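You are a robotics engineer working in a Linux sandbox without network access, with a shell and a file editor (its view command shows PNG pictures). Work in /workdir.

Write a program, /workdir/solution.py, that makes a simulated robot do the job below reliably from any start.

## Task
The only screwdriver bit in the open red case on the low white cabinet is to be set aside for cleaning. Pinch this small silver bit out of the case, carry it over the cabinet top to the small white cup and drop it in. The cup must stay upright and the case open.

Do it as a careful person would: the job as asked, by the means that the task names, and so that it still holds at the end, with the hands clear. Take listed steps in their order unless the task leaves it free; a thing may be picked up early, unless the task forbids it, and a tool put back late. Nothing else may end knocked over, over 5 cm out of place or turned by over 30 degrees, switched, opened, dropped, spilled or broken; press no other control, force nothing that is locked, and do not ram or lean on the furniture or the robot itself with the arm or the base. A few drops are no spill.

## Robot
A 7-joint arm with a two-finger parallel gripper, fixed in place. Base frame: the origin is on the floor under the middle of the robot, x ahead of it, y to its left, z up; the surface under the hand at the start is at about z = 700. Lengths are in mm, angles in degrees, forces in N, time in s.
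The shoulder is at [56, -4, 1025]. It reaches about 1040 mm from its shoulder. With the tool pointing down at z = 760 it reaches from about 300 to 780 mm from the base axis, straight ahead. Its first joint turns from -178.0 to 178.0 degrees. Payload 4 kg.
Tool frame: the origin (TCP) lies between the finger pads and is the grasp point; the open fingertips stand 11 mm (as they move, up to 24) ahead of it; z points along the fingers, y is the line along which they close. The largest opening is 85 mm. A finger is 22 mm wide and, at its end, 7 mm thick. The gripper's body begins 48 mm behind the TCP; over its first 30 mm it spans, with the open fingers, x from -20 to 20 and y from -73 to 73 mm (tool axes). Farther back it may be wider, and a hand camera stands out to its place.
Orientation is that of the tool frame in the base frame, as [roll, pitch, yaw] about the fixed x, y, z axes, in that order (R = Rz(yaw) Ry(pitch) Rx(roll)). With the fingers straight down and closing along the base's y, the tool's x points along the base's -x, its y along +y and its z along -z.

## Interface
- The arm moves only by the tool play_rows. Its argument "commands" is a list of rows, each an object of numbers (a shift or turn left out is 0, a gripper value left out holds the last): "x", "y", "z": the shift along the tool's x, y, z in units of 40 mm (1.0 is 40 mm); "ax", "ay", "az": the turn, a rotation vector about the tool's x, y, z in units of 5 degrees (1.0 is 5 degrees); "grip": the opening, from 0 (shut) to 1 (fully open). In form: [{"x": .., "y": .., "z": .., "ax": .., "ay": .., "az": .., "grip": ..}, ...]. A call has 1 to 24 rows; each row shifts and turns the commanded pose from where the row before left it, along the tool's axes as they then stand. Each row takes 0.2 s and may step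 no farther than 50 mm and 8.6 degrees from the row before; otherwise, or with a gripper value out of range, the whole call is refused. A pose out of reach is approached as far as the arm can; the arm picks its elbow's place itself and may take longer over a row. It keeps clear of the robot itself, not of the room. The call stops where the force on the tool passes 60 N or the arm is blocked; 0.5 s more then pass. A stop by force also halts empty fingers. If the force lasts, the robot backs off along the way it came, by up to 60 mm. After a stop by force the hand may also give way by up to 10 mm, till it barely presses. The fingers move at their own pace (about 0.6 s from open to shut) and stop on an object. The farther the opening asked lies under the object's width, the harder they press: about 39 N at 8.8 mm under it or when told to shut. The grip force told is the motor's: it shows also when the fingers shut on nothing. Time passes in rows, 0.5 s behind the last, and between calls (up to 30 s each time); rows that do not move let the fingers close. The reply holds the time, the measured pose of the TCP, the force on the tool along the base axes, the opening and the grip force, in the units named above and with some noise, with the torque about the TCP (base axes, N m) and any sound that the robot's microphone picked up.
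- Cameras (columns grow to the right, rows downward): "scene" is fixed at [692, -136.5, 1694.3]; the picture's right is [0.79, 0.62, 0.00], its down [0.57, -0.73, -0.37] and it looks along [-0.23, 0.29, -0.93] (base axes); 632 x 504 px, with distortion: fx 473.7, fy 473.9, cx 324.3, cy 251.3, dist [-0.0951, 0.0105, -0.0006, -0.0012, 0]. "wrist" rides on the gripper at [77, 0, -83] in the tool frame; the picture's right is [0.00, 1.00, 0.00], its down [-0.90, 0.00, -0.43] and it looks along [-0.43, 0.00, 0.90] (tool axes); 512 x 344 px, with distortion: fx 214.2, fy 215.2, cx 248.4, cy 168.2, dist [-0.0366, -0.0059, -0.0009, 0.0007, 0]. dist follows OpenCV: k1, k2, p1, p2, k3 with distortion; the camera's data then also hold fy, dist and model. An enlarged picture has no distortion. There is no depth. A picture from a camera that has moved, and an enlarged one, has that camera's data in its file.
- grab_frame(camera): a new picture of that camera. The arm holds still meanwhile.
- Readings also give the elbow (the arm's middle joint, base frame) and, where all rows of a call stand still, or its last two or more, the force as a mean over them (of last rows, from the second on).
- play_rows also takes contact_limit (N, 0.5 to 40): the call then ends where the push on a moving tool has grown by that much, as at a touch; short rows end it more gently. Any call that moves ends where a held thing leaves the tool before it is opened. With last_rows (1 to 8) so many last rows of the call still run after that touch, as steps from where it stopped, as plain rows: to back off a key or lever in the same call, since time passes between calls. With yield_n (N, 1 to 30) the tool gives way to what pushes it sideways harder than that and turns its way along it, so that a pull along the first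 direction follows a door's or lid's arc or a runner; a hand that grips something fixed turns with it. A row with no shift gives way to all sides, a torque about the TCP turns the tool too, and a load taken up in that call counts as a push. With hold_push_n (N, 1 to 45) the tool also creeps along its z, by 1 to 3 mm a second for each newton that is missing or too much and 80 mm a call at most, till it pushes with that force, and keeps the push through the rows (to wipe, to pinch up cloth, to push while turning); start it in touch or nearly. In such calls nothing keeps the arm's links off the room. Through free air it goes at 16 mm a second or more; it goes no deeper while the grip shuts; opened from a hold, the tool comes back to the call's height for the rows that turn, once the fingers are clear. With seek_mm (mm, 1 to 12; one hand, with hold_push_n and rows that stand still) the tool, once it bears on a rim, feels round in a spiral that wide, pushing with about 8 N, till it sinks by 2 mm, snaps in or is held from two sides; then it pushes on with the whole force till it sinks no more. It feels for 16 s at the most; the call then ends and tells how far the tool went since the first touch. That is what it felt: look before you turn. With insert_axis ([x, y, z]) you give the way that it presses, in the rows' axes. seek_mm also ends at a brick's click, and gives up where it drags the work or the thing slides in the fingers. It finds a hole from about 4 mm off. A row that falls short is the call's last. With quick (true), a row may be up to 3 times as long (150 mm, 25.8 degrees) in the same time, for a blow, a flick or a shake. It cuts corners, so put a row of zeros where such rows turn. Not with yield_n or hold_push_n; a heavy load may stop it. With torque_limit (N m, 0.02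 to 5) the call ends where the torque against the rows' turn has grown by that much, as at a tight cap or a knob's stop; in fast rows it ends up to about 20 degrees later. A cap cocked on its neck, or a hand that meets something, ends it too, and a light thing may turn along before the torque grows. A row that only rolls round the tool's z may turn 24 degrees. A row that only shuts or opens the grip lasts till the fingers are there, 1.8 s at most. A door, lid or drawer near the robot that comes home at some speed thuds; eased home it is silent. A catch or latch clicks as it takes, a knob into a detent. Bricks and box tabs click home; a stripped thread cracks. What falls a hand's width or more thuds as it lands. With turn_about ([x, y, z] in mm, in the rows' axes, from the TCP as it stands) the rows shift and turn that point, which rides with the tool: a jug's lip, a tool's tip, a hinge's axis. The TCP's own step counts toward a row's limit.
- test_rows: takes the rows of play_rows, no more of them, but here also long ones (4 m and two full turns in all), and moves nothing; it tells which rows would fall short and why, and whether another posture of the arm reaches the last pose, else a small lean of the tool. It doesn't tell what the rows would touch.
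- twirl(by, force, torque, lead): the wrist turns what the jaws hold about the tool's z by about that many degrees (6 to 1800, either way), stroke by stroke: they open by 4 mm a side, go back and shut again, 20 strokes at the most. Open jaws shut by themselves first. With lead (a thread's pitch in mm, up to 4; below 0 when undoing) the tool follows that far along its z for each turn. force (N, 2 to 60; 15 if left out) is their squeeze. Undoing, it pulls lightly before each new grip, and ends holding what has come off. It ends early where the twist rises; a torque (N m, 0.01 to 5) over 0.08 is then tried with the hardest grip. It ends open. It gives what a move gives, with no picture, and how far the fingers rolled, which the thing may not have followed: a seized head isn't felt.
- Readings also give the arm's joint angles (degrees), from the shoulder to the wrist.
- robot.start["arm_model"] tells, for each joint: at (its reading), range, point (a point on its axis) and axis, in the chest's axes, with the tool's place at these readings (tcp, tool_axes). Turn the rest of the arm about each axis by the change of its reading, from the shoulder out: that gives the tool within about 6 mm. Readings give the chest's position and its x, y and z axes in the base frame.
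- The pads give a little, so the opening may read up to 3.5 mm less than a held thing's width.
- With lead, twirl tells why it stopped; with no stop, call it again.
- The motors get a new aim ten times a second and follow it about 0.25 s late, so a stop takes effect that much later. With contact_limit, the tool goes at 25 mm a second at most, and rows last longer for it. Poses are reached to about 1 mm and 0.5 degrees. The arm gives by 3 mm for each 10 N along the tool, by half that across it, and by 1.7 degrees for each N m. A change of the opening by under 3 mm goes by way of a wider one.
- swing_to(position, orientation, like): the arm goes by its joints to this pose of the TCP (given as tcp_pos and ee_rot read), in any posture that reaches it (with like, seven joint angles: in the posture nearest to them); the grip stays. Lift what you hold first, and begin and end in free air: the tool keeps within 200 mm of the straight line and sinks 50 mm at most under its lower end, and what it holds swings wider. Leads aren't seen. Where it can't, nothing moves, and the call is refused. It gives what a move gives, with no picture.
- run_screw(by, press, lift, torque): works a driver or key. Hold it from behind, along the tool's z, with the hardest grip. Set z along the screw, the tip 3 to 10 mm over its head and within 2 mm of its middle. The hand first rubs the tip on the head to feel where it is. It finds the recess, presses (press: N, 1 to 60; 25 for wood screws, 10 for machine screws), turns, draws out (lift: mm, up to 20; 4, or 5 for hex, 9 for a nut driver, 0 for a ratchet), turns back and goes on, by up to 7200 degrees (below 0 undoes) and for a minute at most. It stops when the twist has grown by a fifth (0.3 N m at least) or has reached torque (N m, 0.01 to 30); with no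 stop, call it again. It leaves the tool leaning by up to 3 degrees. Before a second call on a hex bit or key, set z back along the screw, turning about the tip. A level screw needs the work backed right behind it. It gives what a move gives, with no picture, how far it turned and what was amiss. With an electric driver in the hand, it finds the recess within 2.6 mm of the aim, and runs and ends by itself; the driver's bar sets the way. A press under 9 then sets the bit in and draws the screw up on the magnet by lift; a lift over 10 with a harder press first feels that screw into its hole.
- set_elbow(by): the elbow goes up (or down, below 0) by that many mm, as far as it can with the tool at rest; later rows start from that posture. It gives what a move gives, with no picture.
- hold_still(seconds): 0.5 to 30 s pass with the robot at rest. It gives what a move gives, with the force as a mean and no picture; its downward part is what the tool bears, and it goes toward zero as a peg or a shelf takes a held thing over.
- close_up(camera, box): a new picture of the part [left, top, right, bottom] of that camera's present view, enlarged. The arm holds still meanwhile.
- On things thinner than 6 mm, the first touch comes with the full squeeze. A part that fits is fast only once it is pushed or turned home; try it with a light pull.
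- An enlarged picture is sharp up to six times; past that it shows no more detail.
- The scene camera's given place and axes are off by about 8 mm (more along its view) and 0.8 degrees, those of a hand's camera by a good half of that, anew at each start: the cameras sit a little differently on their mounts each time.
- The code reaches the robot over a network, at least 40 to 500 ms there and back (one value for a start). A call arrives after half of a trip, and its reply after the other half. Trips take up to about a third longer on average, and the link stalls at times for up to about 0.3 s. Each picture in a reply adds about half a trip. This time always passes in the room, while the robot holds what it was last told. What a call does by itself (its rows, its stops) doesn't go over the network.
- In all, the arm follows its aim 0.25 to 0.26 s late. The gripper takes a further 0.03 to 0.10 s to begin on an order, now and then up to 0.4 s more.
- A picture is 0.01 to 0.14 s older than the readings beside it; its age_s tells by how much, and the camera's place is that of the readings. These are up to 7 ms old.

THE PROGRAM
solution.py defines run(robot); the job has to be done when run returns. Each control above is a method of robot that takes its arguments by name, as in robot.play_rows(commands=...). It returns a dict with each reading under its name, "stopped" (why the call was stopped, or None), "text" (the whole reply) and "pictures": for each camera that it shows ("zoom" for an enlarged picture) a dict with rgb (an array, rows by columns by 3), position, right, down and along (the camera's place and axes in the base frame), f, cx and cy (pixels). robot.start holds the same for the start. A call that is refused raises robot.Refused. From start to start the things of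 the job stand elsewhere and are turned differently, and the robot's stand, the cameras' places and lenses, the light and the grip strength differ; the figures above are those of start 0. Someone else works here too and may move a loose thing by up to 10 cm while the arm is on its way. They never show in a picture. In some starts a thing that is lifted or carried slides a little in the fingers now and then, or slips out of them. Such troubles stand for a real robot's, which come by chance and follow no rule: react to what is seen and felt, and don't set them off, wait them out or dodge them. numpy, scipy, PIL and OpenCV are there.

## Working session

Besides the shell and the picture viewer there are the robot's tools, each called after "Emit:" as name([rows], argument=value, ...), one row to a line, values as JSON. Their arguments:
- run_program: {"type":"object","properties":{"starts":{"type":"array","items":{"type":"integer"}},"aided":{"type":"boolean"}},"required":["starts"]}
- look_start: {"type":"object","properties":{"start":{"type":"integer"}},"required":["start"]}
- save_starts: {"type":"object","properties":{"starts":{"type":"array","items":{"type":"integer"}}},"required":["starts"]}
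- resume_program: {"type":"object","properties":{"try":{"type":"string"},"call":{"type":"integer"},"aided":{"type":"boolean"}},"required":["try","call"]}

Start 0 reads:
clock: 0.0
tcp_pos: [459.9, 5.1, 1038.0]
ee_rot: [-180.0, 0.0, 180.0]
force: [1.3, 0.2, -0.9]
moment: [0.0, 0.0, 0.0]
grip_width: 85.1
grasp_force: 0.1
joint angles: [-47.5, 47.2, -97.8, 91.0, 46.8, 94.9, 131.4]
elbow: [254.5, -231.6, 1314.7]
chest position: [0.2, -0.0, 1025.1]
chest axes: [[1.0, 0.0002, 0.0], [-0.0002, 1.0, 0.0], [0.0, 0.0, 1.0]]
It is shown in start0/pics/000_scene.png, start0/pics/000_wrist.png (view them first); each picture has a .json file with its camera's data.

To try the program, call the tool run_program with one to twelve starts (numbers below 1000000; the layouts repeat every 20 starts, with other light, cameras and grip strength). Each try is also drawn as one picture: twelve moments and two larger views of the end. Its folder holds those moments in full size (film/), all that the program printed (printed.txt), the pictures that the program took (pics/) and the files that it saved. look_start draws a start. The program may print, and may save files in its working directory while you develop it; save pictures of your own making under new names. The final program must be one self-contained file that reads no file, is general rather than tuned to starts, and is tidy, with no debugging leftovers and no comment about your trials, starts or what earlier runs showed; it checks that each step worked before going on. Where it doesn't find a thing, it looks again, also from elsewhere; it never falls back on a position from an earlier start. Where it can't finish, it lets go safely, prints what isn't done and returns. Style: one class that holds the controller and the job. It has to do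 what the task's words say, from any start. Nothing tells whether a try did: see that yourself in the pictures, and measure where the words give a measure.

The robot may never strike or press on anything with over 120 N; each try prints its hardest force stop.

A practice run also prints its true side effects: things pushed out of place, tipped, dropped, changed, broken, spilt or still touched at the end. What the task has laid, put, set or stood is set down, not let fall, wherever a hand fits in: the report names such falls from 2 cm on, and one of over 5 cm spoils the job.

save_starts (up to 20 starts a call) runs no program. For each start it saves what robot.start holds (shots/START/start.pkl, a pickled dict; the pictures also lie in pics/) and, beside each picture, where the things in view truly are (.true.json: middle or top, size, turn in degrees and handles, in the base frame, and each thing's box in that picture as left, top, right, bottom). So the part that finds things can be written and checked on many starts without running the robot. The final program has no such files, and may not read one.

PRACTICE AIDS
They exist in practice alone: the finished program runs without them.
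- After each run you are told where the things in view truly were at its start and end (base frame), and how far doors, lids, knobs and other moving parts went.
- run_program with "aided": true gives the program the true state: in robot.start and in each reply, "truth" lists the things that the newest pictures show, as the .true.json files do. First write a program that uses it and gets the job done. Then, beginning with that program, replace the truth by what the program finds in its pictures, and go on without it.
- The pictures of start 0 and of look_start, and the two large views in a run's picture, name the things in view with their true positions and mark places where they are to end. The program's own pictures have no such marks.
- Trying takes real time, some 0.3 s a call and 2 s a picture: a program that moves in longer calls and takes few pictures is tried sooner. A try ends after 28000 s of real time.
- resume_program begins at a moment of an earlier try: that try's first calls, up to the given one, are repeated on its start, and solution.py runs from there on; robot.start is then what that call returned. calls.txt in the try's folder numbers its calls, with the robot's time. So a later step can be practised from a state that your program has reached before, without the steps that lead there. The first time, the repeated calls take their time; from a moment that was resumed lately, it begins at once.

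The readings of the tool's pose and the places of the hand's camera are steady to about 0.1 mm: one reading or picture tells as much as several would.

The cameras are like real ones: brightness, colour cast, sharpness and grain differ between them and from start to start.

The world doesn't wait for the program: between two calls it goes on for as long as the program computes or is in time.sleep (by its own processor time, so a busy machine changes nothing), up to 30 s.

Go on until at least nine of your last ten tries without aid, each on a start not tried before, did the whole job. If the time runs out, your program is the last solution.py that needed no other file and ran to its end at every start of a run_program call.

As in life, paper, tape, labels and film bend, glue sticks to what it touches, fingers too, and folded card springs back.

```bash
cd /workdir; ls -laR . | head -50; cat start0/pics/*.json; nproc; python3 -c "import cv2, scipy, numpy; print(cv2.__version__, scipy.__version__, numpy.__version__)"; pip list 2>/dev/null
```

```text
.:
total 16
drwxr-xr-x  4 agent agent 4096 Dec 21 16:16 .
drwxr-xr-x 22 root  root  4096 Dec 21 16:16 ..
drwxr-xr-x  2 agent agent 4096 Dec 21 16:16 pics
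drwxr-xr-x  3 agent agent 4096 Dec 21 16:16 start0

./pics:
total 8
drwxr-xr-x 2 agent agent 4096 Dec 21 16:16 .
drwxr-xr-x 4 agent agent 4096 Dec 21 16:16 ..

./start0:
total 12
drwxr-xr-x 3 agent agent 4096 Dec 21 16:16 .
drwxr-xr-x 4 agent agent 4096 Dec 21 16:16 ..
drwxr-xr-x 2 agent agent 4096 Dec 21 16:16 pics

./start0/pics:
total 608
drwxr-xr-x 2 agent agent   4096 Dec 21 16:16 .
drwxr-xr-x 3 agent agent   4096 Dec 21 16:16 ..
-rw-r--r-- 1 agent agent    276 Jan  1  1970 000_scene.json
-rw-r--r-- 1 agent agent 375522 Jan  1  1970 000_scene.png
-rw-r--r-- 1 agent agent    271 Jan  1  1970 000_wrist.json
-rw-r--r-- 1 agent agent 227303 Jan  1  1970 000_wrist.png
{"position": [692.0, -136.5, 1694.3], "right": [0.7872, 0.6167, 0.0], "down": [0.5734, -0.7319, -0.3682], "along": [-0.2271, 0.2898, -0.9297], "f": 473.7, "cx": 324.3, "cy": 251.3, "fy": 473.9, "dist": [-0.0951, 0.0105, -0.0006, -0.0012, 0], "model": "radial", "age_s": 0.098}{"position": [383.3, 5.2, 1120.5], "right": [0.0009, 1.0, 0.0018], "down": [0.9015, -0.0016, 0.4328], "along": [0.4328, 0.0012, -0.9015], "f": 214.2, "cx": 248.4, "cy": 168.2, "fy": 215.2, "dist": [-0.0366, -0.0059, -0.0009, 0.0007, 0], "model": "radial", "age_s": 0.027}2
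4.12.0 1.16.1 2.3.5
```

View /workdir/start0/pics/000_scene.png

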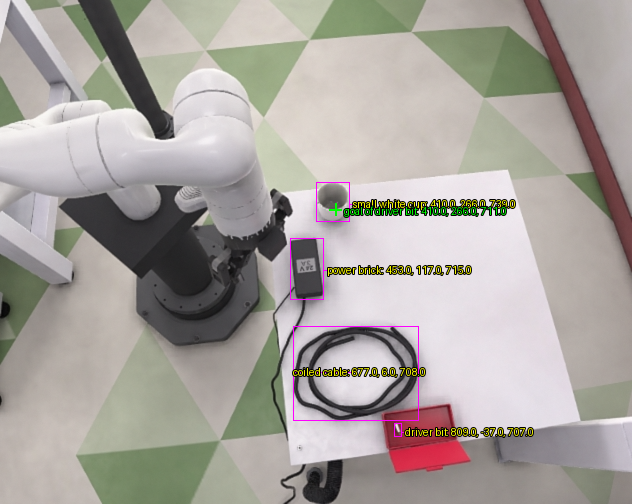

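View /workdir/start0/pics/000_wrist.png

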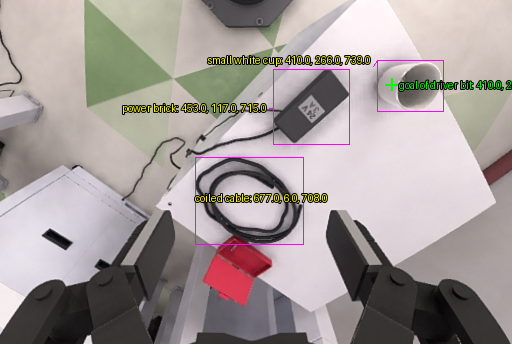

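Emit:
save_starts(starts=[0,1,2,3,4,5,6,7,8,9,10,11,12,13,14,15,16,17,18,19])

```text
shots/0: start.pkl, pics/000_scene.true.json, pics/000_wrist.true.json
shots/1: start.pkl, pics/000_scene.true.json, pics/000_wrist.true.json
shots/2: start.pkl, pics/000_scene.true.json, pics/000_wrist.true.json
shots/3: start.pkl, pics/000_scene.true.json, pics/000_wrist.true.json
shots/4: start.pkl, pics/000_scene.true.json, pics/000_wrist.true.json
shots/5: start.pkl, pics/000_scene.true.json, pics/000_wrist.true.json
shots/6: start.pkl, pics/000_scene.true.json, pics/000_wrist.true.json
shots/7: start.pkl, pics/000_scene.true.json, pics/000_wrist.true.json
shots/8: start.pkl, pics/000_scene.true.json, pics/000_wrist.true.json
shots/9: start.pkl, pics/000_scene.true.json, pics/000_wrist.true.json
shots/10: start.pkl, pics/000_scene.true.json, pics/000_wrist.true.json
shots/11: start.pkl, pics/000_scene.true.json, pics/000_wrist.true.json
shots/12: start.pkl, pics/000_scene.true.json, pics/000_wrist.true.json
shots/13: start.pkl, pics/000_scene.true.json, pics/000_wrist.true.json
shots/14: start.pkl, pics/000_scene.true.json, pics/000_wrist.true.json
shots/15: start.pkl, pics/000_scene.true.json, pics/000_wrist.true.json
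shots/16: start.pkl, pics/000_scene.true.json, pics/000_wrist.true.json
shots/17: start.pkl, pics/000_scene.true.json, pics/000_wrist.true.json
shots/18: start.pkl, pics/000_scene.true.json, pics/000_wrist.true.json
shots/19: start.pkl, pics/000_scene.true.json, pics/000_wrist.true.json
```

```bash
cd /workdir; ls -R shots/0; cat shots/0/pics/000_scene.true.json; echo; python3 -c "
import pickle, pprint
s=pickle.load(open('shots/0/start.pkl','rb'))
for k,v in s.items():
    if k=='pictures':
        for c,p in v.items():
            print(c,{a:(b if a!='rgb' else b.shape) for a,b in p.items()})
    else: print(k, ':', v)
"
```

```text
shots/0:
pics
start.pkl

shots/0/pics:
000_scene.json
000_scene.png
000_scene.true.json
000_wrist.json
000_wrist.png
000_wrist.true.json
{"time_s": 0.0, "things": [{"name": "driver bit", "centre": [809.0, -37.0, 707.0], "size": [6.0, 25.0, 6.0], "yaw": -124.0, "tilt": 0, "foot_top_z": [704.0, 710.0], "box": [394, 423, 401, 436]}, {"name": "small white cup", "centre": [410.0, 266.0, 739.0], "size": [72.0, 70.0, 78.0], "yaw": 106.0, "tilt": 0, "foot_top_z": [700.0, 778.0], "box": [316, 182, 349, 221]}, {"name": "power brick", "centre": [453.0, 117.0, 715.0], "size": [60.0, 130.0, 30.0], "yaw": -135.0, "tilt": 0, "foot_top_z": [700.0, 730.0], "box": [290, 238, 323, 299]}, {"name": "coiled cable", "centre": [677.0, 6.0, 708.0], "corners": [[629.0, -113.0, 704.0], [782.0, 49.0, 713.0], [678.0, 126.0, 704.0], [560.0, -35.0, 704.0]], "top_z": 714.0, "box": [293, 326, 418, 420]}]}
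stopped : None
text : clock: 0.0
tcp_pos: [459.9, 5.1, 1038.0]
ee_rot: [-180.0, 0.0, 180.0]
force: [1.3, 0.2, -0.9]
moment: [0.0, 0.0, 0.0]
grip_width: 85.1
grasp_force: 0.1
joint angles: [-47.5, 47.2, -97.8, 91.0, 46.8, 94.9, 131.4]
elbow: [254.5, -231.6, 1314.7]
chest position: [0.2, -0.0, 1025.1]
chest axes: [[1.0, 0.0002, 0.0], [-0.0002, 1.0, 0.0], [0.0, 0.0, 1.0]]
clock : 0.0
tcp_pos : [459.9, 5.1, 1038.0]
ee_rot : [-180.0, 0.0, 180.0]
force : [1.3, 0.2, -0.9]
moment : [0.0, 0.0, 0.0]
grip_width : 85.1
grasp_force : 0.1
joint angles : [-47.5, 47.2, -97.8, 91.0, 46.8, 94.9, 131.4]
elbow : [254.5, -231.6, 1314.7]
chest position : [0.2, -0.0, 1025.1]
chest axes : [[1.0, 0.0002, 0.0], [-0.0002, 1.0, 0.0], [0.0, 0.0, 1.0]]
scene {'position': array([ 692. , -136.5, 1694.3]), 'right': array([0.7872, 0.6167, 0.    ]), 'down': array([ 0.5734, -0.7319, -0.3682]), 'along': array([-0.2271,  0.2898, -0.9297]), 'f': 473.7, 'cx': 324.3, 'cy': 251.3, 'fy': 473.9, 'dist': array([-0.0951,  0.0105, -0.0006, -0.0012,  0.    ]), 'model': 'radial', 'age_s': 0.098, 'rgb': (504, 632, 3)}
wrist {'position': array([ 383.3,    5.2, 1120.5]), 'right': array([9.0e-04, 1.0e+00, 1.8e-03]), 'down': array([ 0.9015, -0.0016,  0.4328]), 'along': array([ 0.4328,  0.0012, -0.9015]), 'f': 214.2, 'cx': 248.4, 'cy': 168.2, 'fy': 215.2, 'dist': array([-0.0366, -0.0059, -0.0009,  0.0007,  0.    ]), 'model': 'radial', 'age_s': 0.027, 'rgb': (344, 512, 3)}
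arm_model : {'at': [-47.48, 47.16, -97.76, 91.04, 46.85, 94.92, 131.38], 'range': [[-175.0, 175.0], [-126.0, 126.0], [-175.0, 175.0], [2.0, 145.0], [-175.0, 175.0], [-117.0, 117.0], [-175.0, 175.0]], 'point': [[60.0, 0.0, -128.4], [56.0, -3.6, 0.0], [155.6, -121.7, 143.0], [256.3, -232.8, 290.7], [390.2, -74.5, 313.4], [459.9, 4.7, 322.6], [459.9, 4.9, 155.1]], 'axis': [[0.0, 0.0, 1.0], [0.7371, 0.6758, 0.0], [-0.4955, 0.5405, -0.6799], [-0.5548, 0.4053, 0.7266], [-0.6592, -0.747, -0.0867], [-0.7498, 0.6617, -0.0003], [-0.0009, -0.0005, 1.0]], 'slides': [False, False, False, False, False, False, False], 'tcp': [460.0, 5.0, 13.1], 'tool_axes': [[-1.0, 0.0009, -0.0009], [0.0009, 1.0, 0.0005], [0.0009, 0.0005, -1.0]]}
```

```bash
cd /workdir; mkdir -p v; cat > mont.py <<'E'
import pickle, numpy as np, cv2
for cam in ['scene','wrist']:
  for g in range(0,20,6 if cam=='scene' else 9):
    n=6 if cam=='scene' else 9
    ims=[]
    for i in range(g,g+n):
        if i>=20: ims.append(np.zeros_like(ims[0])); continue
        s=pickle.load(open(f'shots/{i}/start.pkl','rb'))
        im=s['pictures'][cam]['rgb'][:,:,::-1].copy()
        if i==g: sh=im.shape
        print(i,cam,im.shape)
        im=cv2.resize(im,(sh[1],sh[0]))
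        cv2.putText(im,str(i),(5,25),0,0.9,(255,0,0),2)
        ims.append(im)
    rows=[np.hstack(ims[k:k+3]) for k in range(0,n,3)]
    cv2.imwrite(f'v/{cam}_{g}.png',np.vstack(rows))
E
python3 mont.py | awk '{print $2,$3,$4}' | sort | uniq -c; ls v
```

```text
     20 scene (504, 632,
     20 wrist (344, 512,
scene_0.png
scene_12.png
scene_18.png
scene_6.png
wrist_0.png
wrist_18.png
wrist_9.png
```

View /workdir/v/scene_0.png

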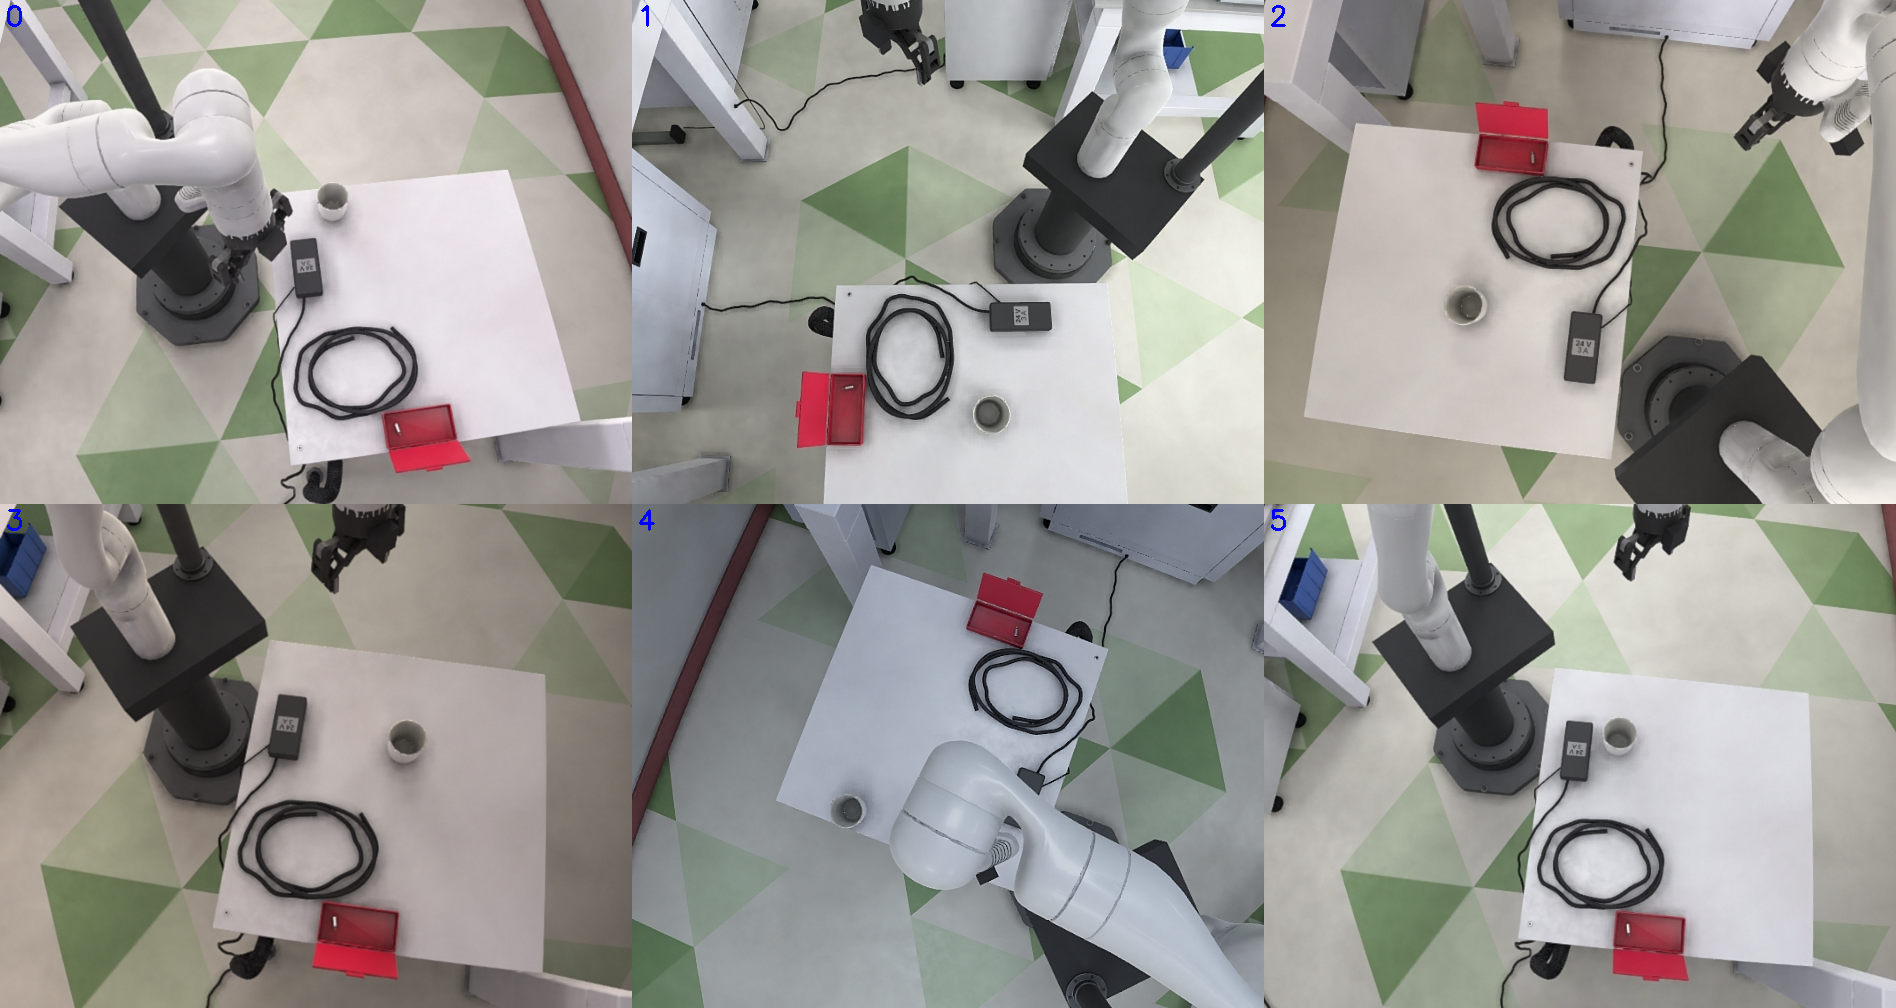

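View /workdir/v/scene_6.png

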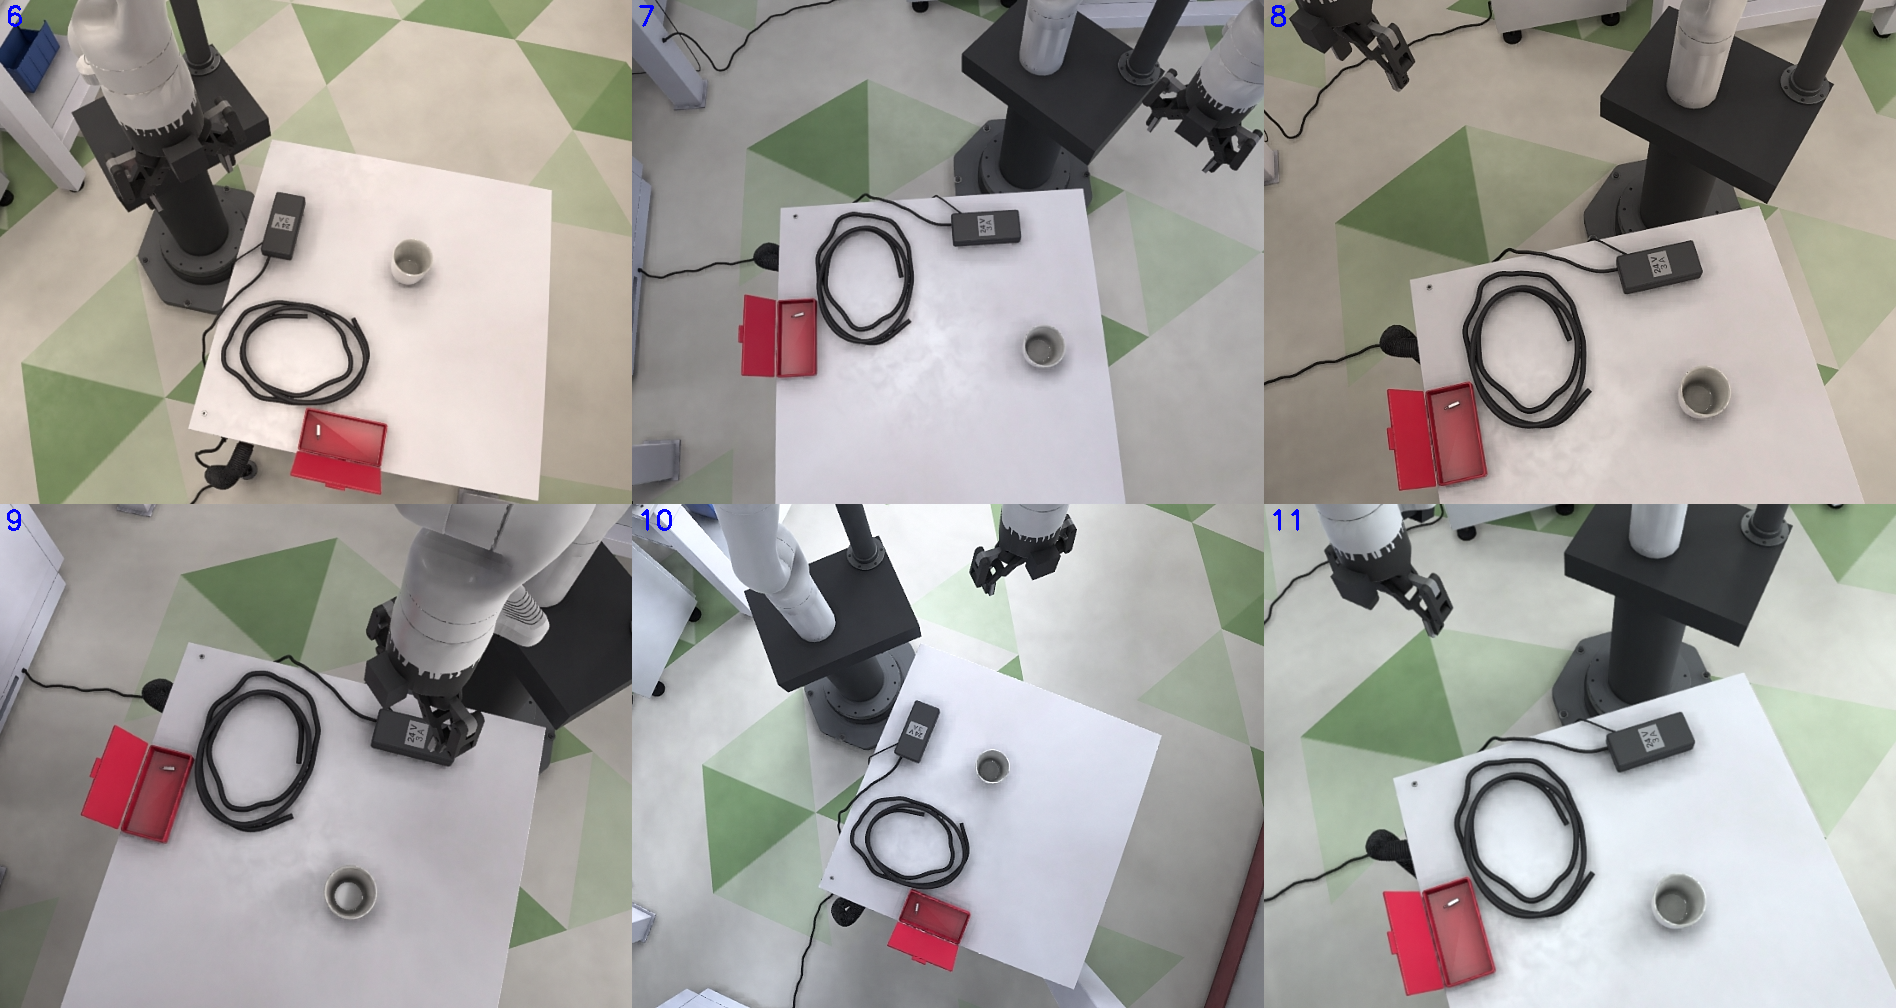

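View /workdir/v/scene_12.png

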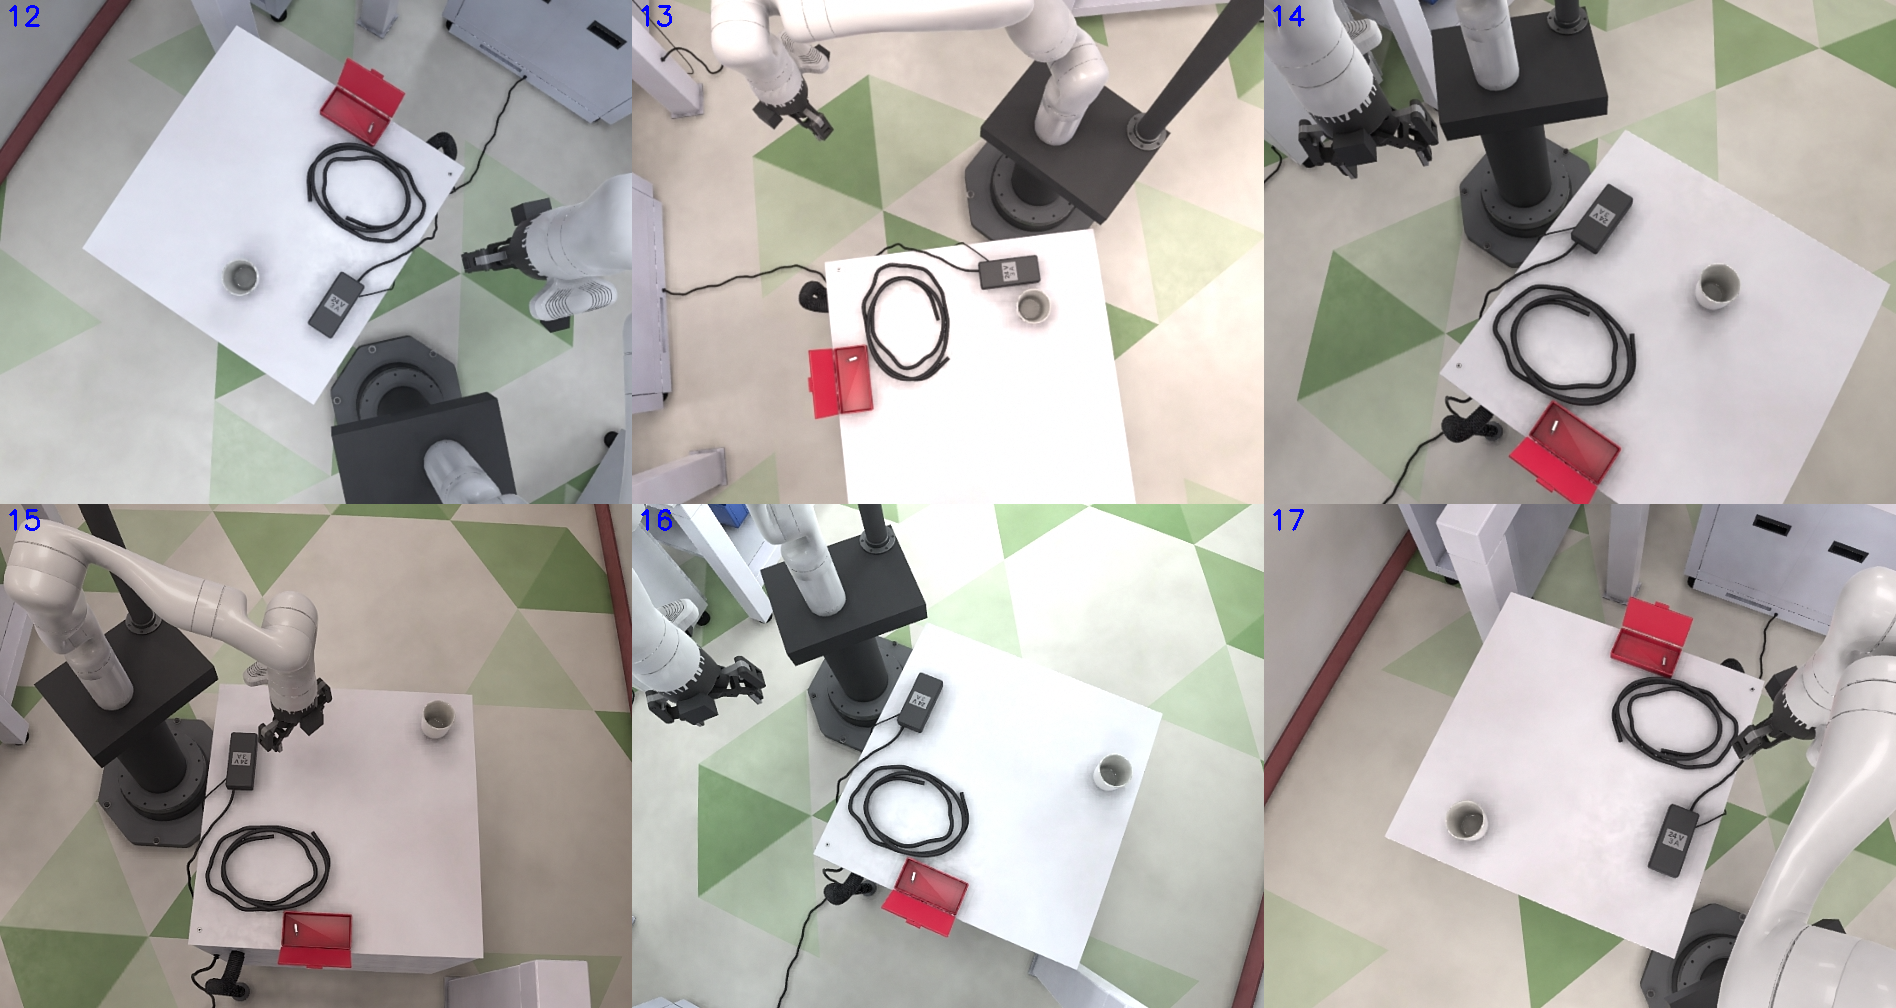

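```bash
cd /workdir; python3 -c "
import json,pickle,numpy as np
for i in range(20):
    s=pickle.load(open(f'shots/{i}/start.pkl','rb'))
    d={}
    for c in ['wrist','scene']:
        for t in json.load(open(f'shots/{i}/pics/000_{c}.true.json'))['things']: d[t['name']]=t
    print(i,s['tcp_pos'],s['ee_rot'],s['pictures']['scene']['position'],s['arm_model']['point'][1], s['chest position'])
    for n,t in d.items():
        print('    ',n,t['centre'],t.get('size'),t.get('yaw'),t.get('tilt'),t.get('foot_top_z'), 'r=%.0f'%np.hypot(*t['centre'][:2]))
"
```

```text
0 [459.9, 5.1, 1038.0] [-180.0, 0.0, 180.0] [ 692.  -136.5 1694.3] [56.0, -3.6, 0.0] [0.2, -0.0, 1025.1]
     driver bit [809.0, -37.0, 707.0] [6.0, 25.0, 6.0] -124.0 0 [704.0, 710.0] r=810
     small white cup [410.0, 266.0, 739.0] [72.0, 70.0, 78.0] 106.0 0 [700.0, 778.0] r=489
     power brick [453.0, 117.0, 715.0] [60.0, 130.0, 30.0] -135.0 0 [700.0, 730.0] r=468
     coiled cable [677.0, 6.0, 708.0] None None None None r=677
1 [359.6, -286.1, 1082.3] [179.9, 0.2, 180.0] [ 672.1  137.6 1673.8] [56.4, -4.0, 0.0] [-0.1, 0.1, 1024.9]
     driver bit [809.0, -37.0, 707.0] [6.0, 25.0, 6.0] -124.0 0 [704.0, 710.0] r=810
     small white cup [642.0, 204.0, 739.0] [72.0, 70.0, 78.0] 109.0 0 [700.0, 778.0] r=674
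2 [463.7, -283.5, 1030.6] [180.0, 0.0, 180.0] [ 405.4   74.2 1682.7] [58.3, -5.1, 0.0] [0.1, -0.0, 1024.6]
     driver bit [739.0, -37.0, 707.0] [6.0, 25.0, 6.0] -124.0 0 [704.0, 710.0] r=740
     small white cup [575.0, 236.0, 739.0] [72.0, 70.0, 78.0] 160.0 0 [700.0, 778.0] r=622
3 [363.3, 286.4, 1045.1] [180.0, 0.0, -180.0] [ 722.8  -38.1 1634.8] [63.3, -4.3, 0.0] [-0.0, -0.1, 1024.8]
     driver bit [739.0, -37.0, 707.0] [6.0, 25.0, 6.0] -124.0 0 [704.0, 710.0] r=740
     small white cup [558.0, 271.0, 739.0] [72.0, 70.0, 78.0] -33.0 0 [700.0, 778.0] r=620
     power brick [382.0, 117.0, 715.0] [60.0, 130.0, 30.0] -135.0 0 [700.0, 730.0] r=400
4 [441.7, 250.2, 1082.5] [-180.0, 0.0, 180.0] [ 456.7  235.3 1718.9] [62.0, -5.0, 0.0] [-0.0, -0.1, 1024.7]
     driver bit [739.0, -37.0, 707.0] [6.0, 25.0, 6.0] -124.0 0 [704.0, 710.0] r=740
     small white cup [517.0, 472.0, 739.0] [72.0, 70.0, 78.0] 109.0 0 [700.0, 778.0] r=700
     power brick [382.0, 117.0, 715.0] [60.0, 130.0, 30.0] -135.0 0 [700.0, 730.0] r=400
5 [296.9, 351.4, 1009.1] [180.0, 0.0, -180.0] [ 663.7  -94.6 1706.3] [64.3, -3.2, 0.0] [0.1, -0.0, 1024.7]
     driver bit [774.0, -72.0, 707.0] [6.0, 25.0, 6.0] -124.0 0 [704.0, 710.0] r=777
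     small white cup [460.0, 164.0, 739.0] [72.0, 70.0, 78.0] 48.0 0 [700.0, 778.0] r=488
     power brick [418.0, 81.0, 715.0] [60.0, 130.0, 30.0] -135.0 0 [700.0, 730.0] r=426
6 [444.3, -18.5, 1097.4] [180.0, 0.1, -180.0] [ 782.1  -60.5 1605.4] [64.4, -3.1, 0.0] [-0.2, 0.1, 1025.0]
     driver bit [739.0, -37.0, 707.0] [6.0, 25.0, 6.0] -124.0 0 [704.0, 710.0] r=740
     small white cup [588.0, 262.0, 739.0] [72.0, 70.0, 78.0] -124.0 0 [700.0, 778.0] r=644
     power brick [382.0, 117.0, 715.0] [60.0, 130.0, 30.0] -135.0 0 [700.0, 730.0] r=400
     coiled cable [606.0, 6.0, 708.0] None None None None r=606
7 [251.7, 338.2, 1052.3] [180.0, 0.0, 180.0] [ 711.8  340.4 1681.7] [64.6, -2.8, 0.0] [0.0, 0.1, 1024.8]
     driver bit [774.0, -1.0, 707.0] [6.0, 25.0, 6.0] -124.0 0 [704.0, 710.0] r=774
     small white cup [531.0, 374.0, 739.0] [72.0, 70.0, 78.0] 40.0 0 [700.0, 778.0] r=649
     power brick [417.0, 152.0, 715.0] [60.0, 130.0, 30.0] -135.0 0 [700.0, 730.0] r=444
8 [472.2, -269.4, 1061.4] [-180.0, 0.0, 180.0] [ 742.   211.5 1647.8] [58.6, -5.2, 0.0] [-0.1, 0.1, 1024.6]
     driver bit [739.0, -37.0, 707.0] [6.0, 25.0, 6.0] -124.0 0 [704.0, 710.0] r=740
     small white cup [533.0, 272.0, 739.0] [72.0, 70.0, 78.0] 79.0 0 [700.0, 778.0] r=598
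9 [470.8, 161.3, 1061.4] [-180.0, 0.0, -180.0] [ 660.   312.6 1621.4] [59.2, -5.3, 0.0] [0.2, 0.0, 1024.8]
     driver bit [739.0, -37.0, 707.0] [6.0, 25.0, 6.0] -124.0 0 [704.0, 710.0] r=740
     small white cup [596.0, 271.0, 739.0] [72.0, 70.0, 78.0] 126.0 0 [700.0, 778.0] r=655
     power brick [382.0, 117.0, 715.0] [60.0, 130.0, 30.0] -135.0 0 [700.0, 730.0] r=400
     coiled cable [606.0, 6.0, 708.0] None None None None r=606
10 [303.9, 344.9, 1093.9] [180.0, 0.0, -180.0] [ 592.3  114.8 1701.2] [64.7, -2.7, 0.0] [0.0, 0.2, 1024.9]
     driver bit [739.0, -37.0, 707.0] [6.0, 25.0, 6.0] -124.0 0 [704.0, 710.0] r=740
     small white cup [525.0, 231.0, 739.0] [72.0, 70.0, 78.0] 97.0 0 [700.0, 778.0] r=574
     power brick [382.0, 117.0, 715.0] [60.0, 130.0, 30.0] -135.0 0 [700.0, 730.0] r=400
11 [518.9, -161.0, 991.3] [-180.0, 0.0, 180.0] [ 812.9  227.6 1603.1] [60.5, -5.3, 0.0] [0.0, -0.0, 1024.8]
     driver bit [774.0, -1.0, 707.0] [6.0, 25.0, 6.0] -124.0 0 [704.0, 710.0] r=774
     small white cup [638.0, 287.0, 739.0] [72.0, 70.0, 78.0] 42.0 0 [700.0, 778.0] r=700
     coiled cable [642.0, 41.0, 708.0] None None None None r=643
     drive cable [542.0, -81.0, 608.0] None None None None r=548
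     bit case lid [843.0, -11.0, 752.0] None None None None r=843
     power brick [417.0, 152.0, 715.0] [60.0, 130.0, 30.0] -135.0 0 [700.0, 730.0] r=444
     thin lead [479.0, -20.0, 582.0] None None None None r=479
     bit case [803.0, 29.0, 710.0] [140.0, 70.0, 20.0] -135.0 0 [700.0, 720.0] r=804
12 [452.3, -83.6, 1065.2] [-180.0, 0.0, -180.0] [ 459.8  167.6 1697.7] [60.5, -5.4, 0.0] [-0.1, -0.0, 1024.9]
     driver bit [774.0, -1.0, 707.0] [6.0, 25.0, 6.0] -124.0 0 [704.0, 710.0] r=774
     small white cup [511.0, 326.0, 739.0] [72.0, 70.0, 78.0] -1.0 0 [700.0, 778.0] r=606
     coiled cable [642.0, 41.0, 708.0] None None None None r=643
     power brick [417.0, 152.0, 715.0] [60.0, 130.0, 30.0] -135.0 0 [700.0, 730.0] r=444
13 [440.2, -318.8, 1053.0] [-180.0, 0.0, -180.0] [ 591.8  144.3 2070.2] [57.3, -4.7, 0.0] [-0.0, 0.1, 1024.9]
     driver bit [739.0, -37.0, 707.0] [6.0, 25.0, 6.0] -124.0 0 [704.0, 710.0] r=740
     small white cup [416.0, 200.0, 739.0] [72.0, 70.0, 78.0] -127.0 0 [700.0, 778.0] r=462
14 [442.7, -134.8, 1061.5] [180.0, 0.0, -179.9] [ 812.3   48.8 1625.2] [60.4, -5.4, 0.0] [0.1, 0.2, 1024.8]
     driver bit [774.0, -1.0, 707.0] [6.0, 25.0, 6.0] -124.0 0 [704.0, 710.0] r=774
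     small white cup [600.0, 318.0, 739.0] [72.0, 70.0, 78.0] 69.0 0 [700.0, 778.0] r=679
     coiled cable [642.0, 41.0, 708.0] None None None None r=643
15 [513.4, 178.7, 1004.2] [180.0, 0.0, -180.0] [ 883.1 -102.5 2002.5] [59.9, -5.4, 0.0] [-0.2, 0.0, 1024.7]
     driver bit [739.0, -37.0, 707.0] [6.0, 25.0, 6.0] -124.0 0 [704.0, 710.0] r=740
     small white cup [612.0, 497.0, 739.0] [72.0, 70.0, 78.0] 163.0 0 [700.0, 778.0] r=788
     power brick [382.0, 117.0, 715.0] [60.0, 130.0, 30.0] -135.0 0 [700.0, 730.0] r=400
     coiled cable [606.0, 6.0, 708.0] None None None None r=606
     bit case [768.0, -7.0, 710.0] [140.0, 70.0, 20.0] -135.0 0 [700.0, 720.0] r=768
     bit case lid [807.0, -46.0, 752.0] None None None None r=808
16 [424.6, -175.8, 1085.9] [-180.0, 0.0, -180.0] [ 772.    49.8 1723. ] [60.0, -5.4, 0.0] [-0.0, 0.1, 1025.0]
     driver bit [739.0, -37.0, 707.0] [6.0, 25.0, 6.0] -124.0 0 [704.0, 710.0] r=740
     small white cup [698.0, 434.0, 739.0] [72.0, 70.0, 78.0] 92.0 0 [700.0, 778.0] r=822
17 [473.0, -48.9, 1010.2] [-180.0, 0.0, -179.9] [ 366.4  282.6 1675. ] [63.8, -3.8, 0.0] [-0.1, 0.1, 1024.9]
     driver bit [774.0, -72.0, 707.0] [6.0, 25.0, 6.0] -124.0 0 [704.0, 710.0] r=777
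     small white cup [597.0, 424.0, 739.0] [72.0, 70.0, 78.0] -143.0 0 [700.0, 778.0] r=732
     power brick [417.0, 81.0, 715.0] [60.0, 130.0, 30.0] -135.0 0 [700.0, 730.0] r=425
     coiled cable [642.0, -29.0, 708.0] None None None None r=643
     drive cable [542.0, -152.0, 608.0] None None None None r=563
     thin lead [479.0, -91.0, 582.0] None None None None r=488
     bit case [803.0, -42.0, 710.0] [140.0, 70.0, 20.0] -135.0 0 [700.0, 720.0] r=804
18 [477.5, -259.5, 1052.4] [-180.0, 0.1, -180.0] [ 220.8  204.9 1693.5] [58.9, -5.3, 0.0] [-0.0, 0.0, 1024.6]
     small white cup [623.0, 414.0, 739.0] [72.0, 70.0, 78.0] -118.0 0 [700.0, 778.0] r=748
19 [450.3, 93.2, 1035.6] [180.0, 0.0, -180.0] [ 255.    19.1 1691.2] [57.3, -4.7, 0.0] [-0.0, -0.0, 1024.9]
     driver bit [739.0, -37.0, 707.0] [6.0, 25.0, 6.0] -124.0 0 [704.0, 710.0] r=740
     small white cup [406.0, 228.0, 739.0] [72.0, 70.0, 78.0] -27.0 0 [700.0, 778.0] r=466
     power brick [382.0, 117.0, 715.0] [60.0, 130.0, 30.0] -135.0 0 [700.0, 730.0] r=400
     coiled cable [606.0, 6.0, 708.0] None None None None r=606
```

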